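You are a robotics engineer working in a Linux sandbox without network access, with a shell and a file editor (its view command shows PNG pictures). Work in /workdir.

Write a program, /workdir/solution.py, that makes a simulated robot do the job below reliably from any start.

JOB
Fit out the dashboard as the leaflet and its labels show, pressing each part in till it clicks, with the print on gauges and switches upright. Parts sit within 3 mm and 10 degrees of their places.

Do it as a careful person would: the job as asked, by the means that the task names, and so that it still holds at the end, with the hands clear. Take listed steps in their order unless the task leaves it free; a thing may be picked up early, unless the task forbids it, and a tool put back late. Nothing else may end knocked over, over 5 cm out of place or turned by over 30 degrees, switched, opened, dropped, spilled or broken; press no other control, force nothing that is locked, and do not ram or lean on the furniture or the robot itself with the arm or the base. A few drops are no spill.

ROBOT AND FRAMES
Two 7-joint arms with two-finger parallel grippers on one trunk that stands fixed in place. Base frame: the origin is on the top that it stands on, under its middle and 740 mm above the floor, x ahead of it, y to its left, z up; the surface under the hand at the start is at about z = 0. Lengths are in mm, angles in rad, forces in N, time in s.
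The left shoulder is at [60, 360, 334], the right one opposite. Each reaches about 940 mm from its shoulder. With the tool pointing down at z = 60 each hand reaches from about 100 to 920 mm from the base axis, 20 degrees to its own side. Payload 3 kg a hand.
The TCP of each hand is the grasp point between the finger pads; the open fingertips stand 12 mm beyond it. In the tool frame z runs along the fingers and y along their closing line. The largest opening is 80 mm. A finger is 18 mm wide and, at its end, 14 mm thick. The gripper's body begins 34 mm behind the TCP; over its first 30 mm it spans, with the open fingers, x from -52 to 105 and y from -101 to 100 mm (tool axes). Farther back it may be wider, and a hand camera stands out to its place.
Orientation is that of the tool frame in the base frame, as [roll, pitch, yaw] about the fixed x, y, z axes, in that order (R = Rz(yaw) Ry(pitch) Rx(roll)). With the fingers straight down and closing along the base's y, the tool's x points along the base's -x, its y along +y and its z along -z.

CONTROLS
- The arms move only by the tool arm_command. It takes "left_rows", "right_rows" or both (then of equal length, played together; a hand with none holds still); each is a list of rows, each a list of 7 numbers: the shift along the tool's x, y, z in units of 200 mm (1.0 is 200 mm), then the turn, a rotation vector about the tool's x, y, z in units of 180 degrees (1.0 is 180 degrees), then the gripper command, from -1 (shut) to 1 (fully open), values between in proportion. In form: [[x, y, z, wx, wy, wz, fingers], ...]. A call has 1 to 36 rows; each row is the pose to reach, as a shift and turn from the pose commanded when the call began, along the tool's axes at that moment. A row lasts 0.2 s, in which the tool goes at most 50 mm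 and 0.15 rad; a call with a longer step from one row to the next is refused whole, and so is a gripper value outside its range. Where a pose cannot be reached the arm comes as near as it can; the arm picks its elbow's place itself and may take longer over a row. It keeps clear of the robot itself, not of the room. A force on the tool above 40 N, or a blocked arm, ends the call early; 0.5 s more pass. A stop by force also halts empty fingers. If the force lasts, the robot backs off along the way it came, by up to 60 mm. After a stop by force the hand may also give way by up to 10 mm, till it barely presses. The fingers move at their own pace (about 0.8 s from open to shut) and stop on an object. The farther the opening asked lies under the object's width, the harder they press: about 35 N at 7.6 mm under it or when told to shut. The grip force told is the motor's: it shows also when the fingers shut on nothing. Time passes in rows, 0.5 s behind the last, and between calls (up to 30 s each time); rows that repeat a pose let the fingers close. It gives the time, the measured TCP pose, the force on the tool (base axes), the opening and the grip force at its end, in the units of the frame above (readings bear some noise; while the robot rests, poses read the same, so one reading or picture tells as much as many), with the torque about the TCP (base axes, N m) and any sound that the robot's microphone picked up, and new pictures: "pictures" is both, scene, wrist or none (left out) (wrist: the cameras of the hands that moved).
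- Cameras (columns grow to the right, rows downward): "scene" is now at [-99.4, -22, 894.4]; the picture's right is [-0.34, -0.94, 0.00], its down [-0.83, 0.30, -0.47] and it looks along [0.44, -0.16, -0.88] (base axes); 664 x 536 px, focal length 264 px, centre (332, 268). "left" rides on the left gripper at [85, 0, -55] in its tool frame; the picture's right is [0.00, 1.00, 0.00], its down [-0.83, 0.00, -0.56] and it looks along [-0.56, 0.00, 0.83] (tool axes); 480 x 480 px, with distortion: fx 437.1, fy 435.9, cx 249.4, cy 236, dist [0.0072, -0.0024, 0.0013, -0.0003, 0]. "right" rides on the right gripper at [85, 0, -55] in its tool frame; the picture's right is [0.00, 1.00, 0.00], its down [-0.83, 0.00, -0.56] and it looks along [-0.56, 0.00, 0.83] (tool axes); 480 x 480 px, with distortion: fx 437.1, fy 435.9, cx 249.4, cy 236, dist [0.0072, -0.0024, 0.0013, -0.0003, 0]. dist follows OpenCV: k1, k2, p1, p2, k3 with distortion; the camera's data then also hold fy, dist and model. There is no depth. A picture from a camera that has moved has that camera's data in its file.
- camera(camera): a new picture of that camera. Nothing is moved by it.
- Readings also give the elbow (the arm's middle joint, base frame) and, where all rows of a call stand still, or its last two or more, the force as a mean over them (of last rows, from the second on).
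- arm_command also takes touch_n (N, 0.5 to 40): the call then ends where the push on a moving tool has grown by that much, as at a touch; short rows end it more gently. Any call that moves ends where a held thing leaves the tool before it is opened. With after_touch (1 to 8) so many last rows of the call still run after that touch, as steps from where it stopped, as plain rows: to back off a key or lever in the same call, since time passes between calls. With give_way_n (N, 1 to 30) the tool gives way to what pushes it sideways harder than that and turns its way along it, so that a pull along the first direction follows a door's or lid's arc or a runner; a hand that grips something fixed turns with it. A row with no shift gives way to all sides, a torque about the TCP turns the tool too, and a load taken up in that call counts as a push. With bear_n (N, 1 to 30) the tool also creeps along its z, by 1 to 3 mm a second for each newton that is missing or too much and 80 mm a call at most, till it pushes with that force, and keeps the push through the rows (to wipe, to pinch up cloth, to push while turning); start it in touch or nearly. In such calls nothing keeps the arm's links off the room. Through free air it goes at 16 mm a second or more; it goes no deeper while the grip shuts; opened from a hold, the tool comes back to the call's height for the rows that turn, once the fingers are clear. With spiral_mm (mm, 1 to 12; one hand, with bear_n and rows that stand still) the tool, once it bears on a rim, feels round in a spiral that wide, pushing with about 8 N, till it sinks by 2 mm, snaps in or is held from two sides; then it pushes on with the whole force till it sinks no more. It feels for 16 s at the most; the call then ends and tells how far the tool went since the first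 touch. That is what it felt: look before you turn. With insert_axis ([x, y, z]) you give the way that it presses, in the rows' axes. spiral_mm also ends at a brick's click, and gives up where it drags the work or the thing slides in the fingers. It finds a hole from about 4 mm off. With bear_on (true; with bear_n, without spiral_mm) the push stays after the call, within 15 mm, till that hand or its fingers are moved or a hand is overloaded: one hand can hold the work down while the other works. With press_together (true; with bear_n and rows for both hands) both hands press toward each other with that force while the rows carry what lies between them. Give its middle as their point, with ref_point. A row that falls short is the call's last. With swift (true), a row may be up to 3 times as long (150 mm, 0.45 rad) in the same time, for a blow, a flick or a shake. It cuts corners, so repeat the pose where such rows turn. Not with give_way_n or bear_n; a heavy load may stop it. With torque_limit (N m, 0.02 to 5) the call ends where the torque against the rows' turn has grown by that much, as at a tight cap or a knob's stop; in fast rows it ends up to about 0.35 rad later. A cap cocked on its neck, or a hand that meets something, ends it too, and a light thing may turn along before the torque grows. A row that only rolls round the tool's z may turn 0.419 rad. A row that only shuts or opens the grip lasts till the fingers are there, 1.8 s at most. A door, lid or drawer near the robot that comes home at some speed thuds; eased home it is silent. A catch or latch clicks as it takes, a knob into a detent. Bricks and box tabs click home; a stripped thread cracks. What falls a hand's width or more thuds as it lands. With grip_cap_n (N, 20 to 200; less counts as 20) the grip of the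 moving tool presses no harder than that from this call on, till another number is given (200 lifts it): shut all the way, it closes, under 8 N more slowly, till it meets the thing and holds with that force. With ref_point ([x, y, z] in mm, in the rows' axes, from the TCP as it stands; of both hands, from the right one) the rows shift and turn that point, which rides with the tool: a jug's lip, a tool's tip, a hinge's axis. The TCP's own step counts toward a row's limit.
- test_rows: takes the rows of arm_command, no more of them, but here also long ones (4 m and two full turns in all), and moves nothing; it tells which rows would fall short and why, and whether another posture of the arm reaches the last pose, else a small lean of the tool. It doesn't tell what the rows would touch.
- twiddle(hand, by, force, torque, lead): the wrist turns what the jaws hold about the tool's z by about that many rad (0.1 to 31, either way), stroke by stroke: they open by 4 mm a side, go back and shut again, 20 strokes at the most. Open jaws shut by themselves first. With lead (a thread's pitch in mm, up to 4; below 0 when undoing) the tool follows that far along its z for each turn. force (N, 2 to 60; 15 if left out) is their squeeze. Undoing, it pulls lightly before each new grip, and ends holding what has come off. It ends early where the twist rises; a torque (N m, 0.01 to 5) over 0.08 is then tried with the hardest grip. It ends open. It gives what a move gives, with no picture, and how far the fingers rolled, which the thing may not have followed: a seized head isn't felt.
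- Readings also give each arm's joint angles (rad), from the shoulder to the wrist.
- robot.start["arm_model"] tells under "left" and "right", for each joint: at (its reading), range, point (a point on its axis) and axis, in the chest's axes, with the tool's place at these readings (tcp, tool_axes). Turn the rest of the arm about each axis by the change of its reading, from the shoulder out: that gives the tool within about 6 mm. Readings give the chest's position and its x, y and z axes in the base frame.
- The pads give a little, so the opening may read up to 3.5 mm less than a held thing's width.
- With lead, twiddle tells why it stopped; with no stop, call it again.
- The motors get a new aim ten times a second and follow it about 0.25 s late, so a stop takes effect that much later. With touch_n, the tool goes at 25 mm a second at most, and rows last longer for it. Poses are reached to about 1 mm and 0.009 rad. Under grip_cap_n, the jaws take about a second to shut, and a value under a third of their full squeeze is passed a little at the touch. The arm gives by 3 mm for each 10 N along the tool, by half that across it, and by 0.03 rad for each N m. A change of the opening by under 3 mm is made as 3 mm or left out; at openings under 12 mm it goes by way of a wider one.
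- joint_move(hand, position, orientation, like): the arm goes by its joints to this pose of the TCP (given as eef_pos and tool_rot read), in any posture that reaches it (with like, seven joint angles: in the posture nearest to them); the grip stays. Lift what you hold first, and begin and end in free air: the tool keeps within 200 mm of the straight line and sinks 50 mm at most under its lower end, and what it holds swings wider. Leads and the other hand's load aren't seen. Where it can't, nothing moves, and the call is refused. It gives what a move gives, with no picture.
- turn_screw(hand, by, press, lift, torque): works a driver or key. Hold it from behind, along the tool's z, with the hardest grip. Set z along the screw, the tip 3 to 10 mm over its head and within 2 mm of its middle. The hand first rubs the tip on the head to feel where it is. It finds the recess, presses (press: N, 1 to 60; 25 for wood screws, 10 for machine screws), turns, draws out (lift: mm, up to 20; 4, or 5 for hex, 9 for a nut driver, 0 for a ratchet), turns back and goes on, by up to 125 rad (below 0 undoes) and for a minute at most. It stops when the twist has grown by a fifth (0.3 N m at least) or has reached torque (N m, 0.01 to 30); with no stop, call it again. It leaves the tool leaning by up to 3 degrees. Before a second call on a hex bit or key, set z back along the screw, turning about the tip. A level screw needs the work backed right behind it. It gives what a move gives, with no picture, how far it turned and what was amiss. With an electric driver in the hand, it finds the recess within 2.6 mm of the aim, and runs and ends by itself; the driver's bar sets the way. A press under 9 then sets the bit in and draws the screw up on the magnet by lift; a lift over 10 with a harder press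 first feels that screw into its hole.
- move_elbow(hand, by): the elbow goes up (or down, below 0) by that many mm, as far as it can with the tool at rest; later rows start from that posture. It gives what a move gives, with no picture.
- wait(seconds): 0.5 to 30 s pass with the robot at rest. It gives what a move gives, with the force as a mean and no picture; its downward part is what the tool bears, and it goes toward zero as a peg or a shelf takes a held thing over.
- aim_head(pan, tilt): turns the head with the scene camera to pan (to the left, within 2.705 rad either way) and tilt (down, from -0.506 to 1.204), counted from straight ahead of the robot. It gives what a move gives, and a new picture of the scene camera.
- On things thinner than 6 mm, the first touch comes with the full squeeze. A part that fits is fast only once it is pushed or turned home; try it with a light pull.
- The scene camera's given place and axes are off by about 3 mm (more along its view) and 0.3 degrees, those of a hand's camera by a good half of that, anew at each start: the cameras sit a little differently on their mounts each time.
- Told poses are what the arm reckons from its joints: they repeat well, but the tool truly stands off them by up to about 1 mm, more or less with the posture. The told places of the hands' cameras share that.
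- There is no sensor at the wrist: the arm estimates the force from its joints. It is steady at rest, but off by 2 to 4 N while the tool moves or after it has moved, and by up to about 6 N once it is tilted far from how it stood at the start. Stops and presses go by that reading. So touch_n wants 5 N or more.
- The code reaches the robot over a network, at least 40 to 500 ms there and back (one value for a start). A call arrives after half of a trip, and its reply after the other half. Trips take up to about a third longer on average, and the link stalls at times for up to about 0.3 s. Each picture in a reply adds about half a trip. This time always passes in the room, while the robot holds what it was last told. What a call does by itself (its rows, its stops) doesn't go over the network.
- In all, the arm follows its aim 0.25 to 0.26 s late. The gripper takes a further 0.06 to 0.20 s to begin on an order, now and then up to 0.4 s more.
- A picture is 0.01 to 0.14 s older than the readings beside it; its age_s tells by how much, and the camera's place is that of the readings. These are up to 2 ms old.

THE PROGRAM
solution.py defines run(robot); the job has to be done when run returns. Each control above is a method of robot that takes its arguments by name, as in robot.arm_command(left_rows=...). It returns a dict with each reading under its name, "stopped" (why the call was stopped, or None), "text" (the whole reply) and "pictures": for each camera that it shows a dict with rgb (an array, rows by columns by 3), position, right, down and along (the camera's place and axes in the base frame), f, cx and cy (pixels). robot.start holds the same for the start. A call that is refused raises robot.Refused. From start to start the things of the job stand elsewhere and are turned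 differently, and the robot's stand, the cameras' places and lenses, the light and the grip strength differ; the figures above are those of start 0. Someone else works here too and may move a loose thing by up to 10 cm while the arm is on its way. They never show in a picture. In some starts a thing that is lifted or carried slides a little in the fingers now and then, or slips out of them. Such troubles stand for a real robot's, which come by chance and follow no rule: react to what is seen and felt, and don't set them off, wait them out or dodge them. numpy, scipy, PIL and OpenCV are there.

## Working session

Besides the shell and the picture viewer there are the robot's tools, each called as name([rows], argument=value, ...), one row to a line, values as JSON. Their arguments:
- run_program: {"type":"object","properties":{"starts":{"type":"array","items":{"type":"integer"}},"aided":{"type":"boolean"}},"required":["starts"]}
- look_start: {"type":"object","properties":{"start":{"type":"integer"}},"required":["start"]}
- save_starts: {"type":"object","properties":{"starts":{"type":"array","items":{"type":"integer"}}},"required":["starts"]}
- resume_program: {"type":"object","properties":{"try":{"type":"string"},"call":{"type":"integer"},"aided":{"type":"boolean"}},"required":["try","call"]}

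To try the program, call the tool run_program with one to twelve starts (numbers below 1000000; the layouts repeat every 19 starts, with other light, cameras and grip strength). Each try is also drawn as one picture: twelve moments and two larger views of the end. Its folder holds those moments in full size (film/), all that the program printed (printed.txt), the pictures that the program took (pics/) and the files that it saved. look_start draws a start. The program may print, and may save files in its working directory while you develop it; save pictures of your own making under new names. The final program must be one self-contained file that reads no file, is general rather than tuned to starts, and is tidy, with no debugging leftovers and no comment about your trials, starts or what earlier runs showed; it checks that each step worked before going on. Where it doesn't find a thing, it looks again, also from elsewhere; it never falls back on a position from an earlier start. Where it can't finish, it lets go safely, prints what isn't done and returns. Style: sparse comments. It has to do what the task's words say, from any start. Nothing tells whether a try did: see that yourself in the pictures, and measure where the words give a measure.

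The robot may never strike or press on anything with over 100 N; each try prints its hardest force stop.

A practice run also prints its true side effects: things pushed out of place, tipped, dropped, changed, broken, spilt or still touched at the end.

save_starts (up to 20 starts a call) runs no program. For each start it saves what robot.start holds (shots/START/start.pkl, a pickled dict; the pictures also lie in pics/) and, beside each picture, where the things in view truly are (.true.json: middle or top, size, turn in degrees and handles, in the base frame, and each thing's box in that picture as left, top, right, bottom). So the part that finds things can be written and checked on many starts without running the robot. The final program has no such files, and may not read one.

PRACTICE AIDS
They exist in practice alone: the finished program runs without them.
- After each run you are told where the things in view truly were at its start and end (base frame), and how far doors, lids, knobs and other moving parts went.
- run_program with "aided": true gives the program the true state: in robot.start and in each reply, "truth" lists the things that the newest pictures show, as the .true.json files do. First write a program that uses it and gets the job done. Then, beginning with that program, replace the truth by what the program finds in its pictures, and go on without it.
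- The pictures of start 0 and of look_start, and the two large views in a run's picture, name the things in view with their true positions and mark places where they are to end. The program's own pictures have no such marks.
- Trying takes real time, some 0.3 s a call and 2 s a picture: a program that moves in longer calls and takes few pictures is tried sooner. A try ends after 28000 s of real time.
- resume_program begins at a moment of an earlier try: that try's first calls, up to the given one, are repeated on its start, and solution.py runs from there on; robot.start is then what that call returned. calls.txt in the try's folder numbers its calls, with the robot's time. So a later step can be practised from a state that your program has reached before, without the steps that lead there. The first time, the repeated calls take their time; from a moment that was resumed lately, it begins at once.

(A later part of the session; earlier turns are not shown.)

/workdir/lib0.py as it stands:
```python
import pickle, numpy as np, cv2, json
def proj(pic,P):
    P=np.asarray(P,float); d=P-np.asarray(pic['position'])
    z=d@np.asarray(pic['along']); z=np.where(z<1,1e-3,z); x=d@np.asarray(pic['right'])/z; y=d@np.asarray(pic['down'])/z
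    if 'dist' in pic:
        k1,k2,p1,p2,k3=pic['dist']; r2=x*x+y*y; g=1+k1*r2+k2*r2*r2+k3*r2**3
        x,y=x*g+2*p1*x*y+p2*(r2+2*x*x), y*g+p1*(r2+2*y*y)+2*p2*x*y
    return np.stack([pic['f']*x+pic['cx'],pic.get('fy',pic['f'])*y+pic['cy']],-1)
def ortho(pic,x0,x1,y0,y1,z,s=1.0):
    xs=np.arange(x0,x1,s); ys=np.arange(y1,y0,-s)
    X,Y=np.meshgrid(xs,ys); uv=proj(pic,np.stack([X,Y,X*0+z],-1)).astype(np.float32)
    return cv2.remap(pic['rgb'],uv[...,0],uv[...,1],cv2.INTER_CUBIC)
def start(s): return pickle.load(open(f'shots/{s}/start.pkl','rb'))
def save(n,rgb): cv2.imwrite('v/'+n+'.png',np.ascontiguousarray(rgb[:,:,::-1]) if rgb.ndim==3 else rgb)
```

View /workdir/start0/pics/000_scene.png

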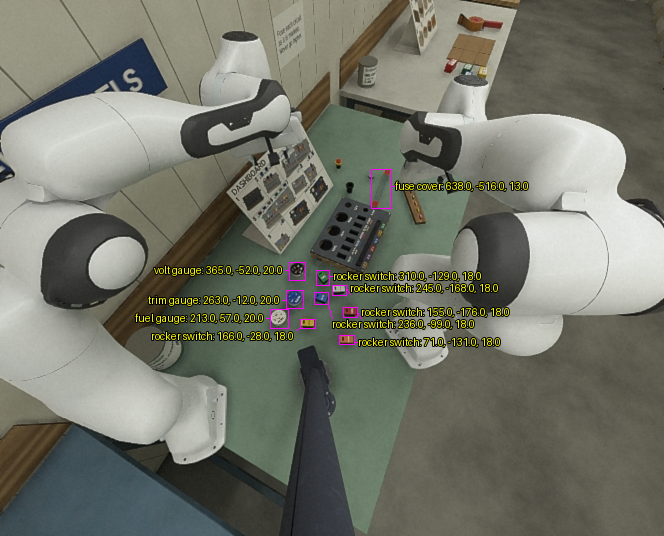

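```bash
cd /workdir && python -c "
import pickle
for r in ['003_start0','005_start0','006_start0','007_start0','011_start4','011_start7','011_start30']:
    d=pickle.load(open(f'runs/{r}/shots.pkl','rb')); print(r,list(d))
s=pickle.load(open('shots/3/start.pkl','rb')); print(s.keys()); print({k:(v if k!='rgb' else v.shape) for k,v in s['pictures']['scene'].items()})
"; ls shots/3 shots/3/pics; python -c "
import json
d=json.load(open('/workdir/shots/3/pics/000_scene.true.json'))
print(type(d)); 
for t in (d if isinstance(d,list) else d.get('things',d)): print(t)
"; cat sheet.py
```

```text
003_start0 [{'position': array([ 405.7, -345.1,  415.5]), 'right': array([-0.7054,  0.7088,  0.0032]), 'down': array([0.3669, 0.3612, 0.8573]), 'along': array([ 0.6064,  0.6059, -0.5149]), 'f': 437.1, 'cx': 249.4, 'cy': 236.0, 'fy': 435.9, 'dist': array([ 0.0072, -0.0024,  0.0013, -0.0003,  0.    ]), 'model': 'radial', 'age_s': 0.027, 'rgb': array([[[106, 124, 101],
        [106, 124, 101],
        [102, 120, 101],
        ...,
        [110, 124, 106],
        [108, 124, 105],
        [103, 121, 101]],

       [[106, 124, 100],
        [105, 125, 100],
        [104, 123, 101],
        ...,
        [110, 125, 106],
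        [108, 125, 104],
        [105, 124, 103]],

       [[101, 119,  97],
        [102, 120,  98],
        [ 99, 119,  99],
        ...,
        [108, 124, 106],
        [107, 125, 104],
        [106, 124, 104]],

       ...,

       [[ 99, 103,  92],
        [103, 103,  94],
        [104, 103,  95],
        ...,
        [161, 159, 136],
        [163, 161, 139],
        [167, 162, 144]],

       [[102, 105,  92],
        [102, 103,  91],
        [101, 100,  92],
        ...,
        [164, 158, 138],
        [161, 158, 137],
        [162, 158, 137]],

       [[103, 106,  91],
        [103, 103,  91],
        [105, 103,  96],
        ...,
        [164, 158, 140],
        [163, 157, 137],
        [159, 154, 131]]], shape=(480, 480, 3), dtype=uint8)}, {'position': array([ 432.4, -167.6,  333.1]), 'right': array([-0.7031,  0.7111, -0.    ]), 'down': array([0.3608, 0.3569, 0.8617]), 'along': array([ 0.6127,  0.6058, -0.5075]), 'f': 437.1, 'cx': 249.4, 'cy': 236.0, 'fy': 435.9, 'dist': array([ 0.0072, -0.0024,  0.0013, -0.0003,  0.    ]), 'model': 'radial', 'age_s': 0.014, 'rgb': array([[[186, 181, 166],
        [184, 182, 163],
        [184, 179, 162],
        ...,
        [ 91, 106,  87],
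        [ 97, 111,  93],
        [ 95, 111,  90]],

       [[185, 181, 165],
        [187, 182, 166],
        [186, 182, 163],
        ...,
        [ 90, 105,  86],
        [ 93, 109,  89],
        [ 92, 107,  89]],

       [[184, 180, 163],
        [187, 183, 166],
        [192, 186, 169],
        ...,
        [ 90, 106,  86],
        [ 92, 108,  87],
        [ 92, 107,  88]],

       ...,

       [[108, 106,  96],
        [106, 103,  92],
        [104, 102,  91],
        ...,
        [152, 147, 125],
        [151, 147, 126],
        [147, 145, 123]],

       [[103, 100,  89],
        [103, 102,  90],
        [103, 102,  91],
        ...,
        [148, 143, 122],
        [147, 141, 121],
        [146, 142, 120]],

       [[104, 102,  91],
        [104, 103,  92],
        [103, 102,  92],
        ...,
        [145, 142, 122],
        [142, 137, 118],
        [141, 140, 117]]], shape=(480, 480, 3), dtype=uint8)}, {'position': array([ 573.4, -318.5,  331.7]), 'right': array([-0.7096,  0.7046,  0.0068]), 'down': array([0.3596, 0.3538, 0.8635]), 'along': array([ 0.6059,  0.6152, -0.5044]), 'f': 437.1, 'cx': 249.4, 'cy': 236.0, 'fy': 435.9, 'dist': array([ 0.0072, -0.0024,  0.0013, -0.0003,  0.    ]), 'model': 'radial', 'age_s': 0.031, 'rgb': array([[[ 97, 114,  93],
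        [ 96, 111,  91],
        [ 95, 110,  90],
        ...,
        [ 52,  54,  50],
        [ 51,  53,  50],
        [ 54,  54,  52]],

       [[ 96, 114,  92],
        [ 95, 111,  91],
        [ 96, 110,  90],
        ...,
        [ 49,  52,  47],
        [ 50,  54,  49],
        [ 52,  53,  48]],

       [[ 95, 109,  91],
        [ 93, 107,  88],
        [ 96, 110,  90],
        ...,
        [ 50,  54,  50],
        [ 52,  55,  51],
        [ 53,  55,  51]],

       ...,

       [[ 94,  99,  87],
        [ 99, 102,  93],
        [101, 105,  94],
        ...,
        [154, 152, 131],
        [155, 152, 131],
        [160, 157, 136]],

       [[ 97, 101,  89],
        [ 98, 102,  92],
        [101, 105,  93],
        ...,
        [156, 154, 133],
        [153, 152, 130],
        [156, 153, 133]],

       [[ 98, 103,  90],
        [ 98, 103,  92],
        [ 97, 103,  91],
        ...,
        [157, 155, 135],
        [155, 153, 132],
        [155, 154, 134]]], shape=(480, 480, 3), dtype=uint8)}, {'position': array([ 459.9, -309.7,  449.9]), 'right': array([-0.704 ,  0.7102, -0.0057]), 'down': array([0.7102, 0.704 , 0.0025]), 'along': array([ 0.0058, -0.0022, -1.    ]), 'f': 437.1, 'cx': 249.4, 'cy': 236.0, 'fy': 435.9, 'dist': array([ 0.0072, -0.0024,  0.0013, -0.0003,  0.    ]), 'model': 'radial', 'age_s': 0.012, 'rgb': array([[[110, 127, 110],
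        [117, 133, 113],
        [118, 136, 114],
        ...,
        [ 80,  93,  77],
        [ 79,  90,  77],
        [ 81,  94,  79]],

       [[116, 133, 112],
        [117, 136, 115],
        [118, 136, 116],
        ...,
        [ 79,  92,  76],
        [ 81,  92,  77],
        [ 82,  94,  78]],

       [[119, 136, 115],
        [116, 135, 114],
        [117, 134, 115],
        ...,
        [ 81,  92,  77],
        [ 82,  95,  80],
        [ 85,  99,  84]],

       ...,

       [[132, 132, 127],
        [135, 136, 128],
        [133, 136, 127],
        ...,
        [ 79,  94,  77],
        [ 80,  94,  78],
        [ 77,  88,  75]],

       [[130, 132, 125],
        [135, 136, 129],
        [133, 135, 127],
        ...,
        [ 81,  95,  77],
        [ 81,  96,  79],
        [ 80,  92,  77]],

       [[134, 136, 129],
        [138, 136, 132],
        [137, 137, 131],
        ...,
        [ 80,  95,  76],
        [ 81,  98,  79],
        [ 82,  94,  80]]], shape=(480, 480, 3), dtype=uint8)}, {'position': array([ 398.9, -249.8,  280.2]), 'right': array([-0.7089,  0.7053,  0.005 ]), 'down': array([ 7.053e-01,  7.089e-01, -4.000e-04]), 'along': array([-0.0038,  0.0032, -1.    ]), 'f': 437.1, 'cx': 249.4, 'cy': 236.0, 'fy': 435.9, 'dist': array([ 0.0072, -0.0024,  0.0013, -0.0003,  0.    ]), 'model': 'radial', 'age_s': 0.019, 'rgb': array([[[129, 148, 126],
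        [133, 151, 128],
        [139, 157, 131],
        ...,
        [122, 144, 119],
        [124, 145, 122],
        [127, 148, 125]],

       [[131, 150, 127],
        [131, 152, 128],
        [135, 154, 130],
        ...,
        [126, 146, 122],
        [125, 145, 123],
        [127, 147, 124]],

       [[130, 151, 127],
        [131, 153, 129],
        [130, 149, 128],
        ...,
        [124, 145, 122],
        [125, 144, 121],
        [124, 145, 121]],

       ...,

       [[152, 155, 149],
        [156, 159, 153],
        [158, 161, 155],
        ...,
        [ 74,  88,  70],
        [ 75,  86,  69],
        [ 74,  87,  70]],

       [[152, 158, 150],
        [156, 162, 154],
        [159, 164, 156],
        ...,
        [ 77,  91,  74],
        [ 76,  88,  72],
        [ 78,  92,  75]],

       [[154, 159, 152],
        [156, 160, 155],
        [156, 160, 155],
        ...,
        [ 80,  92,  78],
        [ 80,  92,  77],
        [ 79,  91,  74]]], shape=(480, 480, 3), dtype=uint8)}, {'position': array([ 520.1, -371.9,  279.1]), 'right': array([-0.704 ,  0.7102,  0.0037]), 'down': array([0.7102, 0.704 , 0.0052]), 'along': array([ 0.001 ,  0.0063, -1.    ]), 'f': 437.1, 'cx': 249.4, 'cy': 236.0, 'fy': 435.9, 'dist': array([ 0.0072, -0.0024,  0.0013, -0.0003,  0.    ]), 'model': 'radial', 'age_s': 0.031, 'rgb': array([[[ 93, 104,  89],
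        [ 90, 102,  88],
        [ 86,  97,  79],
        ...,
        [122, 139, 118],
        [121, 140, 118],
        [117, 135, 112]],

       [[ 94, 106,  90],
        [ 91, 105,  89],
        [ 86,  99,  82],
        ...,
        [122, 137, 117],
        [120, 135, 115],
        [121, 137, 118]],

       [[100, 113,  95],
        [ 95, 111,  92],
        [ 92, 107,  88],
        ...,
        [118, 136, 115],
        [117, 133, 112],
        [120, 135, 115]],

       ...,

       [[161, 165, 159],
        [159, 160, 156],
        [161, 164, 159],
        ...,
        [ 97, 110,  91],
        [ 97, 111,  91],
        [ 97, 111,  93]],

       [[158, 160, 156],
        [157, 159, 153],
        [157, 161, 154],
        ...,
        [ 94, 107,  90],
        [ 98, 113,  95],
        [ 96, 112,  94]],

       [[160, 163, 158],
        [154, 157, 150],
        [153, 157, 151],
        ...,
        [ 95, 110,  92],
        [ 99, 114,  95],
        [100, 117,  98]]], shape=(480, 480, 3), dtype=uint8)}, {'position': array([ 339.7, -428.8,  297.6]), 'right': array([-0.7049,  0.7093, -0.0018]), 'down': array([0.5837, 0.5815, 0.5667]), 'along': array([ 0.4031,  0.3984, -0.8238]), 'f': 437.1, 'cx': 249.4, 'cy': 236.0, 'fy': 435.9, 'dist': array([ 0.0072, -0.0024,  0.0013, -0.0003,  0.    ]), 'model': 'radial', 'age_s': 0.028, 'rgb': array([[[125, 143, 121],
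        [125, 146, 123],
        [125, 146, 124],
        ...,
        [108, 124, 105],
        [106, 124, 106],
        [106, 124, 104]],

       [[128, 146, 125],
        [127, 146, 124],
        [128, 146, 123],
        ...,
        [108, 122, 105],
        [106, 123, 104],
        [105, 123, 104]],

       [[124, 146, 123],
        [122, 143, 122],
        [123, 143, 121],
        ...,
        [106, 121, 102],
        [106, 122, 103],
        [106, 121, 104]],

       ...,

       [[127, 130, 118],
        [129, 131, 121],
        [128, 132, 121],
        ...,
        [ 83,  93,  76],
        [ 84,  94,  78],
        [ 82,  94,  76]],

       [[124, 127, 115],
        [128, 128, 119],
        [130, 132, 122],
        ...,
        [ 81,  93,  76],
        [ 82,  94,  76],
        [ 81,  94,  78]],

       [[127, 129, 119],
        [128, 128, 119],
        [127, 128, 119],
        ...,
        [ 81,  93,  76],
        [ 83,  96,  78],
        [ 80,  91,  77]]], shape=(480, 480, 3), dtype=uint8)}, {'position': array([ 625.2, -482.7,  290.9]), 'right': array([-0.3375,  0.9413,  0.0033]), 'down': array([0.8631, 0.3081, 0.4003]), 'along': array([ 0.3758,  0.138 , -0.9164]), 'f': 437.1, 'cx': 249.4, 'cy': 236.0, 'fy': 435.9, 'dist': array([ 0.0072, -0.0024,  0.0013, -0.0003,  0.    ]), 'model': 'radial', 'age_s': 0.042, 'rgb': array([[[109, 126, 106],
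        [108, 123, 104],
        [106, 122, 104],
        ...,
        [ 74,  75,  75],
        [ 71,  74,  74],
        [ 78,  81,  79]],

       [[110, 127, 108],
        [108, 123, 105],
        [106, 123, 105],
        ...,
        [ 77,  78,  81],
        [ 74,  76,  78],
        [ 74,  76,  76]],

       [[111, 127, 109],
        [107, 123, 104],
        [105, 122, 101],
        ...,
        [ 77,  78,  79],
        [ 76,  78,  79],
        [ 75,  77,  76]],

       ...,

       [[121, 121, 111],
        [128, 127, 117],
        [128, 129, 119],
        ...,
        [ 72,  77,  64],
        [104, 106,  91],
        [161, 160, 145]],

       [[124, 125, 117],
        [128, 127, 116],
        [129, 130, 118],
        ...,
        [ 69,  75,  60],
        [ 83,  87,  70],
        [135, 135, 120]],

       [[124, 123, 117],
        [128, 128, 120],
        [130, 131, 120],
        ...,
        [ 71,  78,  60],
        [ 74,  81,  62],
        [114, 114,  98]]], shape=(480, 480, 3), dtype=uint8)}, {'position': array([ 435.7, -651.9,  219.9]), 'right': array([-0.3432,  0.9392, -0.0011]), 'down': array([0.8553, 0.3131, 0.4128]), 'along': array([ 0.3881,  0.1408, -0.9108]), 'f': 437.1, 'cx': 249.4, 'cy': 236.0, 'fy': 435.9, 'dist': array([ 0.0072, -0.0024,  0.0013, -0.0003,  0.    ]), 'model': 'radial', 'age_s': 0.023, 'rgb': array([[[137, 158, 134],
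        [134, 153, 131],
        [134, 155, 130],
        ...,
        [118, 137, 115],
        [112, 132, 109],
        [116, 135, 112]],

       [[138, 158, 135],
        [137, 156, 133],
        [137, 156, 132],
        ...,
        [113, 133, 111],
        [112, 131, 111],
        [115, 134, 113]],

       [[138, 162, 136],
        [133, 154, 131],
        [135, 155, 132],
        ...,
        [112, 131, 110],
        [114, 133, 111],
        [115, 132, 112]],

       ...,

       [[135, 139, 125],
        [135, 137, 125],
        [139, 140, 127],
        ...,
        [101, 118,  99],
        [100, 117,  97],
        [100, 116,  98]],

       [[138, 139, 128],
        [140, 139, 129],
        [143, 141, 129],
        ...,
        [104, 119, 102],
        [100, 117,  99],
        [101, 118,  99]],

       [[139, 139, 128],
        [138, 137, 126],
        [137, 137, 126],
        ...,
        [103, 120, 102],
        [101, 119, 100],
        [102, 119, 102]]], shape=(480, 480, 3), dtype=uint8)}, {'position': array([ 172.3, -156.9,  292.8]), 'right': array([-7.068e-01,  7.075e-01,  3.000e-04]), 'down': array([0.6458, 0.645 , 0.4088]), 'along': array([ 0.289 ,  0.289 , -0.9126]), 'f': 437.1, 'cx': 249.4, 'cy': 236.0, 'fy': 435.9, 'dist': array([ 0.0072, -0.0024,  0.0013, -0.0003,  0.    ]), 'model': 'radial', 'age_s': 0.042, 'rgb': array([[[117, 136, 112],
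        [119, 137, 116],
        [116, 136, 114],
        ...,
        [112, 128, 106],
        [113, 130, 106],
        [117, 135, 112]],

       [[115, 134, 110],
        [118, 136, 114],
        [115, 135, 113],
        ...,
        [114, 131, 109],
        [114, 133, 110],
        [116, 134, 112]],

       [[113, 131, 109],
        [120, 135, 114],
        [117, 132, 113],
        ...,
        [113, 131, 108],
        [115, 134, 110],
        [117, 134, 113]],

       ...,

       [[108, 108,  99],
        [112, 112, 101],
        [113, 111,  99],
        ...,
        [103, 119,  98],
        [101, 117,  98],
        [101, 117,  96]],

       [[113, 112, 103],
        [111, 111, 101],
        [111, 112, 100],
        ...,
        [ 99, 115,  94],
        [ 97, 115,  93],
        [ 98, 116,  93]],

       [[111, 111, 100],
        [113, 114, 103],
        [110, 112, 102],
        ...,
        [ 96, 112,  92],
        [ 99, 117,  94],
        [ 98, 116,  93]]], shape=(480, 480, 3), dtype=uint8)}]
005_start0 ['closed', 'gauge_grip', 'gauge0', 'gauge1', 'switch_grip', 'switch0', 'switch1', 'fuse_grip', 'fuse0', 'fuse1', 'outlet_grip', 'outlet0', 'outlet1', 'stop_grip', 'stop0', 'stop1', 'cap_grip', 'cap0', 'cap1', 'cover_grip', 'cover0', 'cover1']
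006_start0 ['panel0', 'panel1', 'panel2', 'panel3', 'panel4', 'panel5', 'panel6', 'panel7', 'panel8', 'panel9', 'panel10', 'fuse', 'fuse_end', 'cap', 'outlet', 'stop', 'coverend', 'gauge', 'switch', 'switch2']
007_start0 ['gauge_grip', 'gauge_over', 'gauge_in', 'gauge_rel', 'gauge_done', 'switch_grip', 'switch_over', 'switch_in', 'switch_rel', 'switch_done', 'fuse_grip', 'fuse_over', 'fuse_in', 'fuse_rel', 'fuse_done', 'outlet_grip', 'outlet_over', 'outlet_in', 'outlet_rel', 'outlet_done', 'stop_grip', 'stop_over', 'stop_in', 'stop_rel', 'stop_done', 'cap_grip', 'cap_over', 'cap_in', 'cap_rel', 'cap_done', 'cover_grip', 'cover_over', 'cover_in', 'cover_rel', 'cover_done', 'end']
011_start4 ['panel', 'pole']
011_start7 ['panel', 'pole']
011_start30 ['panel', 'pole']
dict_keys(['stopped', 'text', 'time_s', 'left_eef_pos', 'left_tool_rot', 'left_contact_force', 'left_moment', 'left_opening', 'left_finger_force', 'left_joint angles', 'left_elbow', 'right_eef_pos', 'right_tool_rot', 'right_contact_force', 'right_moment', 'right_opening', 'right_finger_force', 'right_joint angles', 'right_elbow', 'chest position', 'chest axes', 'head pan, tilt', 'pictures', 'arm_model'])
{'position': array([-99.3, -23.8, 895.1]), 'right': array([-0.3644, -0.9313,  0.    ]), 'down': array([-0.8165,  0.3195, -0.481 ]), 'along': array([ 0.4479, -0.1752, -0.8767]), 'f': 279.9, 'cx': 332.0, 'cy': 268.0, 'age_s': 0.036, 'rgb': (536, 664, 3)}
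shots/3:
pics
start.pkl

shots/3/pics:
000_left.json
000_left.png
000_left.true.json
000_right.json
000_right.png
000_right.true.json
000_scene.json
000_scene.png
000_scene.true.json
<class 'dict'>
{'name': 'fuel gauge', 'centre': [357.0, 50.0, 20.0], 'size': [58.0, 58.0, 40.0], 'yaw': -66.0, 'tilt': 0, 'foot_top_z': [0.0, 40.0], 'box': [252, 278, 271, 296]}
{'name': 'volt gauge', 'centre': [331.0, -83.0, 20.0], 'size': [58.0, 58.0, 40.0], 'yaw': -48.0, 'tilt': 0, 'foot_top_z': [0.0, 40.0], 'box': [292, 272, 309, 290]}
{'name': 'trim gauge', 'centre': [260.0, -4.0, 20.0], 'size': [58.0, 58.0, 40.0], 'yaw': -41.0, 'tilt': 0, 'foot_top_z': [0.0, 40.0], 'box': [276, 297, 294, 316]}
{'name': 'rocker switch', 'centre': [280.0, -135.0, 18.0], 'size': [25.0, 47.0, 36.0], 'yaw': -31.0, 'tilt': 0, 'foot_top_z': [0.0, 37.0], 'box': [313, 283, 328, 295]}
{'name': 'blade fuse', 'centre': [464.0, -557.0, 19.0], 'size': [19.0, 5.0, 19.0], 'yaw': -59.0, 'tilt': 0, 'foot_top_z': [10.0, 29.0]}
{'name': 'rocker switch', 'centre': [203.0, -348.0, 18.0], 'size': [25.0, 47.0, 36.0], 'yaw': -10.0, 'tilt': 0, 'foot_top_z': [0.0, 37.0], 'box': [379, 283, 390, 293]}
{'name': 'blade fuse', 'centre': [520.0, -649.0, 19.0], 'size': [19.0, 5.0, 19.0], 'yaw': -59.0, 'tilt': 0, 'foot_top_z': [10.0, 29.0]}
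{'name': 'rocker switch', 'centre': [216.0, -81.0, 18.0], 'size': [25.0, 47.0, 36.0], 'yaw': -50.0, 'tilt': 0, 'foot_top_z': [0.0, 37.0], 'box': [304, 304, 320, 318]}
{'name': 'blade fuse', 'centre': [427.0, -495.0, 19.0], 'size': [19.0, 5.0, 19.0], 'yaw': -59.0, 'tilt': 0, 'foot_top_z': [10.0, 29.0]}
{'name': 'rocker switch', 'centre': [152.0, -225.0, 18.0], 'size': [25.0, 47.0, 36.0], 'yaw': -39.0, 'tilt': 0, 'foot_top_z': [0.0, 37.0], 'box': [352, 307, 368, 320]}
{'name': 'blade fuse', 'centre': [501.0, -619.0, 19.0], 'size': [19.0, 5.0, 19.0], 'yaw': -59.0, 'tilt': 0, 'foot_top_z': [10.0, 29.0]}
{'name': 'rocker switch', 'centre': [200.0, -163.0, 18.0], 'size': [25.0, 47.0, 36.0], 'yaw': -52.0, 'tilt': 0, 'foot_top_z': [0.0, 37.0], 'box': [329, 299, 345, 314]}
{'name': 'blade fuse', 'centre': [445.0, -526.0, 19.0], 'size': [19.0, 5.0, 19.0], 'yaw': -59.0, 'tilt': 0, 'foot_top_z': [10.0, 29.0]}
{'name': 'rocker switch', 'centre': [130.0, -57.0, 18.0], 'size': [25.0, 47.0, 36.0], 'yaw': -30.0, 'tilt': 0, 'foot_top_z': [0.0, 37.0], 'box': [306, 332, 322, 344]}
{'name': 'blade fuse', 'centre': [483.0, -588.0, 19.0], 'size': [19.0, 5.0, 19.0], 'yaw': -59.0, 'tilt': 0, 'foot_top_z': [10.0, 29.0]}
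{'name': 'fuse cover', 'centre': [663.0, -544.0, 13.0], 'size': [231.0, 25.0, 26.0], 'yaw': -34.0, 'tilt': 0, 'foot_top_z': [0.0, 26.0], 'box': [372, 162, 386, 204]}
import pickle, numpy as np, cv2
ims=[]
for s in range(19):
    d=pickle.load(open(f'shots/{s}/start.pkl','rb'))
    im=d['pictures']['scene']['rgb'][:,:,::-1].copy()
    im=im[90:400,190:480].copy()
    cv2.putText(im,str(s),(5,25),0,0.8,(0,0,255),2)
    ims.append(im)
    print(s,d['head pan, tilt'],d['left_eef_pos'],d['right_eef_pos'],d['pictures']['scene']['position'],d['pictures']['scene']['f'], d['pictures']['right']['f'])
ims.append(ims[0]*0)
cv2.imwrite('v/sheet.png',np.vstack([np.hstack(ims[i*5:i*5+5]) for i in range(4)]))
```

```bash
cd /workdir && python -c "
from lib0 import *
d=pickle.load(open('runs/007_start0/shots.pkl','rb'))
n=['gauge_grip','gauge_over','switch_grip','switch_over','fuse_grip','fuse_over','outlet_over','stop_over','cap_grip','cap_over','cover_grip','cover_over']
ims=[d[k]['rgb'] for k in n]
save('a',np.vstack([np.hstack(ims[i*4:i*4+4]) for i in range(3)]))
d=pickle.load(open('runs/003_start0/shots.pkl','rb'))
ims=[d[k]['rgb'] for k in (3,4,6,7,8,9)]
save('b',np.vstack([np.hstack(ims[i*3:i*3+3]) for i in range(2)]))
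"
```

```text
(no output)
```

View /workdir/v/a.png

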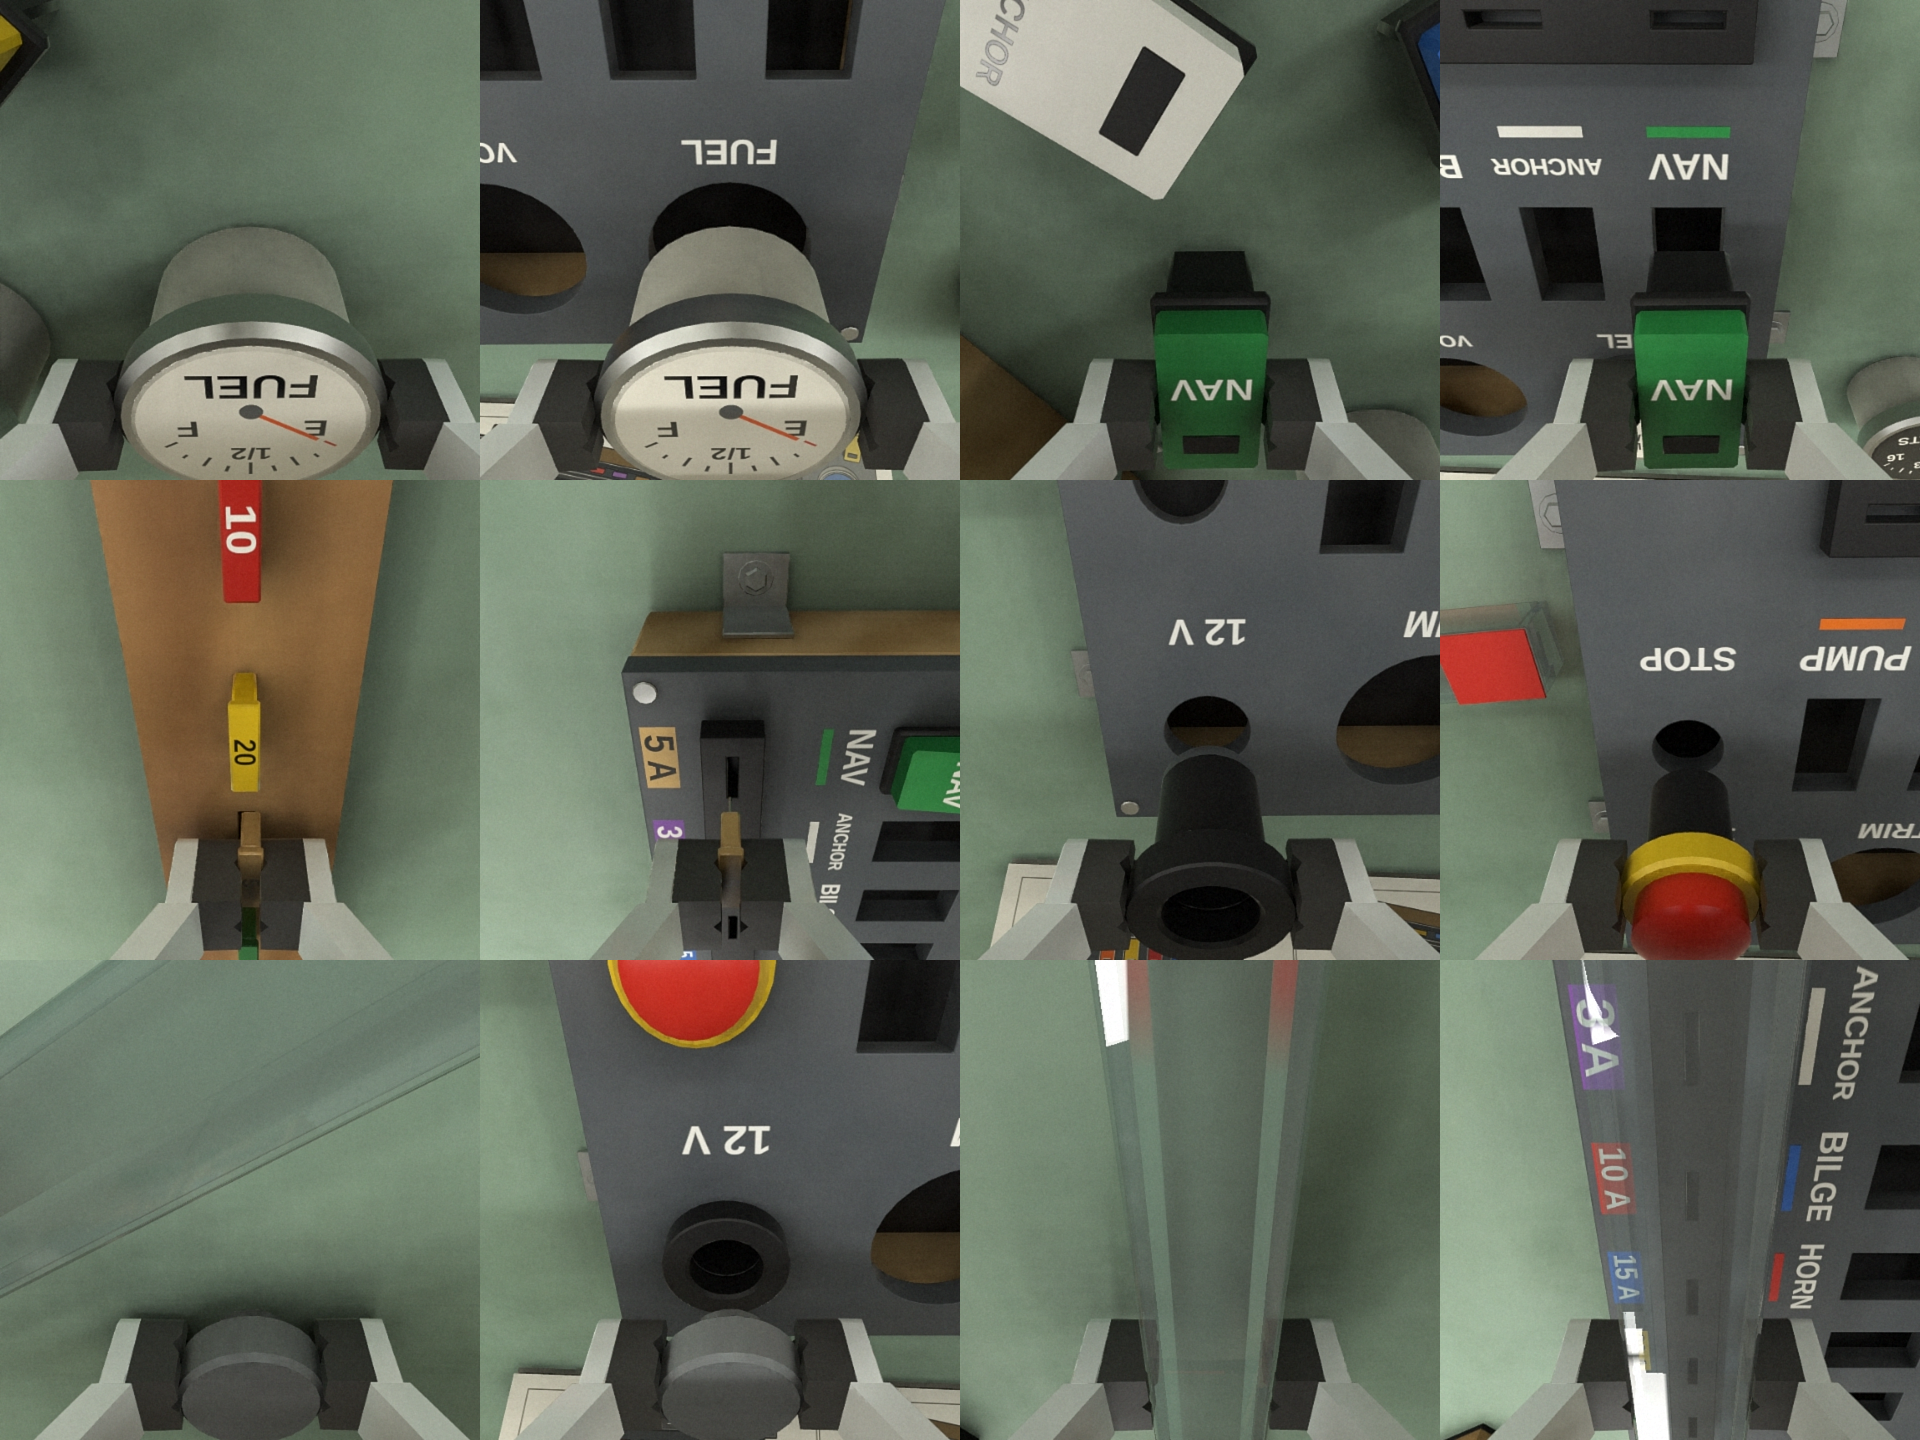

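View /workdir/v/b.png

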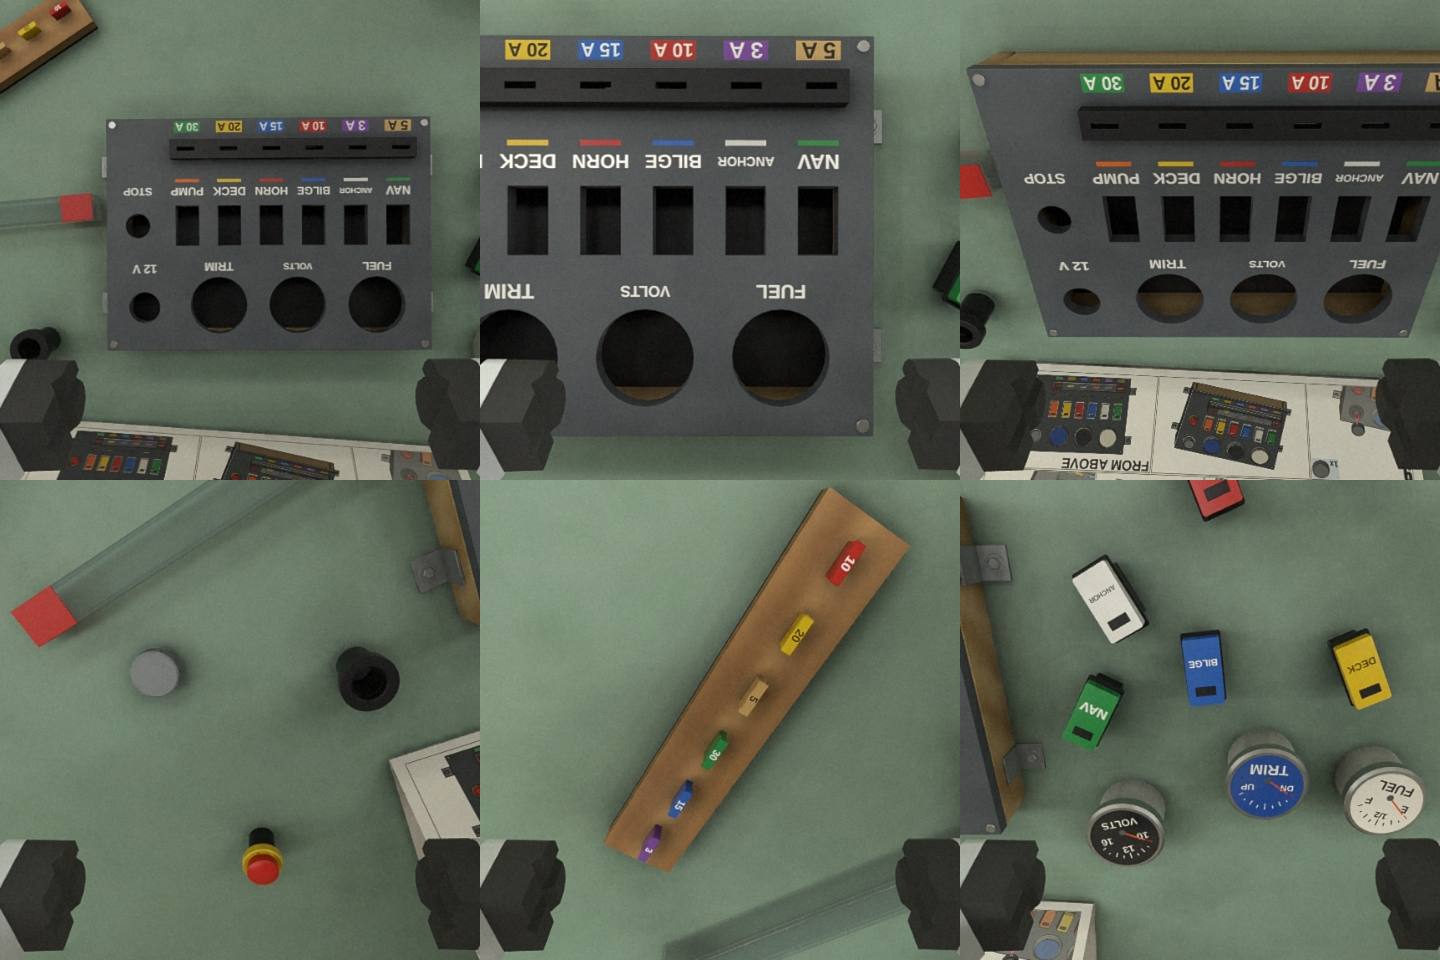

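```bash
cd /workdir && cat > t3.py <<'EOF'
from lib0 import *
PP=pickle.load(open('pp.pkl','rb'))
ims=[]
for s in range(38):
    st=start(s); pic=st['pictures']['scene']; x,y,a=PP[s%19]
    def at(u,v,z):
        uv=proj(pic,np.stack([x+u*np.cos(a)-v*np.sin(a),y+u*np.sin(a)+v*np.cos(a),0*u+z],-1)).astype(np.float32)
        return cv2.remap(pic['rgb'],uv[...,0],uv[...,1],1)
    u,v=np.meshgrid(np.arange(-520,520,4.),np.arange(150,-300,-4.)); im=at(u,v,0).reshape(-1,3).astype(float)
    l=np.log(im+1); g=(l[:,1]-(l[:,0]+l[:,2])/2); m=(g>0.07)&(g<0.3)&(im[:,1]>40)
    b=np.median(im[m],0); lo,hi=np.percentile(im[m,1],[5,95])
    rgb=pic['rgb'].reshape(-1,3).astype(float); w=rgb[rgb.sum(1)>np.percentile(rgb.sum(1),90)]; w=np.median(w,0)
    print(s,b,lo,hi,w,np.round(np.log(b/w)-np.log(b/w)[1],3), round(pic['f']),end=' |\n')
    ims.append(cv2.resize(pic['rgb'],None,fx=.4,fy=.4,interpolation=cv2.INTER_AREA))
ims+= [ims[0]*0]*4
save('a',np.vstack([np.hstack(ims[i*7:i*7+7]) for i in range(6)]))
EOF
python t3.py
```

```text
0 [ 92. 107.  89.] 73.0 129.0 [208. 210. 203.] [-0.141  0.    -0.15 ] 264 |
1 [123. 143. 119.] 95.0 165.0 [254. 254. 246.] [-0.151  0.    -0.152] 254 |
2 [115. 126. 101.] 89.0 142.0 [234. 224. 208.] [-0.135  0.    -0.147] 286 |
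3 [103. 111.  92.] 80.0 129.0 [228. 214. 203.] [-0.138  0.    -0.135] 280 |
4 [110. 124. 106.] 89.0 145.0 [234. 230. 226.] [-0.137  0.    -0.139] 256 |
5 [128. 145. 123.] 106.0 168.0 [255. 255. 253.] [-0.125  0.    -0.157] 324 |
6 [111. 126. 108.] 85.0 147.0 [221. 220. 214.] [-0.131  0.    -0.126] 255 |
7 [103. 123. 108.] 83.0 146.0 [225. 232. 231.] [-0.147  0.    -0.126] 261 |
8 [110. 129. 112.] 91.0 143.0 [226. 228. 224.] [-0.151  0.    -0.124] 291 |
9 [120. 136. 114.] 89.0 150.0 [245. 242. 234.] [-0.137  0.    -0.143] 301 |
10 [132. 146. 123.] 103.0 170.0 [255. 255. 252.] [-0.101  0.    -0.16 ] 323 |
11 [123. 130.  99.] 87.0 150.0 [245. 232. 210.] [-0.11   0.    -0.173] 345 |
12 [107.  123.  105.5] 87.0 137.0 [231. 229. 226.] [-0.148  0.    -0.14 ] 250 |
13 [109. 124. 105.] 83.0 139.0 [235. 232. 225.] [-0.142  0.    -0.136] 310 |
14 [130. 143. 115.] 100.0 158.0 [250. 245. 229.] [-0.116  0.    -0.15 ] 328 |
15 [103. 109.  85.] 75.0 127.0 [223. 209. 188.] [-0.121  0.    -0.143] 303 |
16 [114. 123.  96.] 83.0 145.0 [237. 224. 205.] [-0.132  0.    -0.159] 277 |
17 [116. 132. 111.] 92.0 151.0 [253. 253. 246.] [-0.129  0.    -0.145] 308 |
18 [122. 134. 110.] 93.0 151.0 [236. 227. 215.] [-0.133  0.    -0.143] 254 |
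19 [117. 123. 100.] 87.0 146.0 [255. 240. 225.] [-0.111  0.    -0.142] 330 |
20 [103. 124. 106.] 80.0 146.0 [230. 238. 235.] [-0.151  0.    -0.144] 266 |
21 [118. 136. 120.] 98.0 154.0 [250. 249. 249.] [-0.146  0.    -0.125] 306 |
22 [114. 129. 110.] 88.0 147.0 [244. 242. 236.] [-0.132  0.    -0.134] 320 |
23 [124. 140. 119.] 99.0 164.0 [254. 254. 253.] [-0.121  0.    -0.159] 288 |
24 [124. 132. 110.] 96.0 152.0 [244. 232. 223.] [-0.113  0.    -0.143] 316 |
25 [116. 129. 113.] 91.0 151.0 [251. 246. 245.] [-0.126  0.    -0.128] 301 |
26 [108. 117.  94.] 80.0 139.0 [230. 217. 202.] [-0.138  0.    -0.147] 276 |
27 [ 96. 113.  97.] 77.0 130.0 [207. 210. 206.] [-0.149  0.    -0.133] 267 |
28 [111. 129. 110.] 83.0 147.0 [224. 225. 220.] [-0.146  0.    -0.137] 315 |
29 [102. 117. 102.] 84.0 135.0 [220. 219. 217.] [-0.142  0.    -0.128] 252 |
30 [118. 135. 115.] 90.0 155.0 [254. 254. 250.] [-0.135  0.    -0.144] 333 |
31 [121. 139. 117.] 90.0 157.0 [241. 241. 235.] [-0.139  0.    -0.147] 331 |
32 [117. 132. 111.] 88.0 146.0 [228. 226. 218.] [-0.129  0.    -0.137] 302 |
33 [107. 124. 106.] 88.0 144.0 [231. 232. 227.] [-0.143  0.    -0.135] 261 |
34 [108. 123. 108.] 89.0 142.0 [211. 209. 207.] [-0.14  0.   -0.12] 299 |
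35 [111. 132. 121.] 95.0 155.0 [236. 241. 247.] [-0.152  0.    -0.112] 298 |
36 [135. 142. 116.] 99.0 160.0 [255. 254. 245.] [-0.054  0.    -0.166] 326 |
37 [121. 141. 121.] 99.0 160.0 [254. 254. 253.] [-0.153  0.    -0.149] 320 |
```

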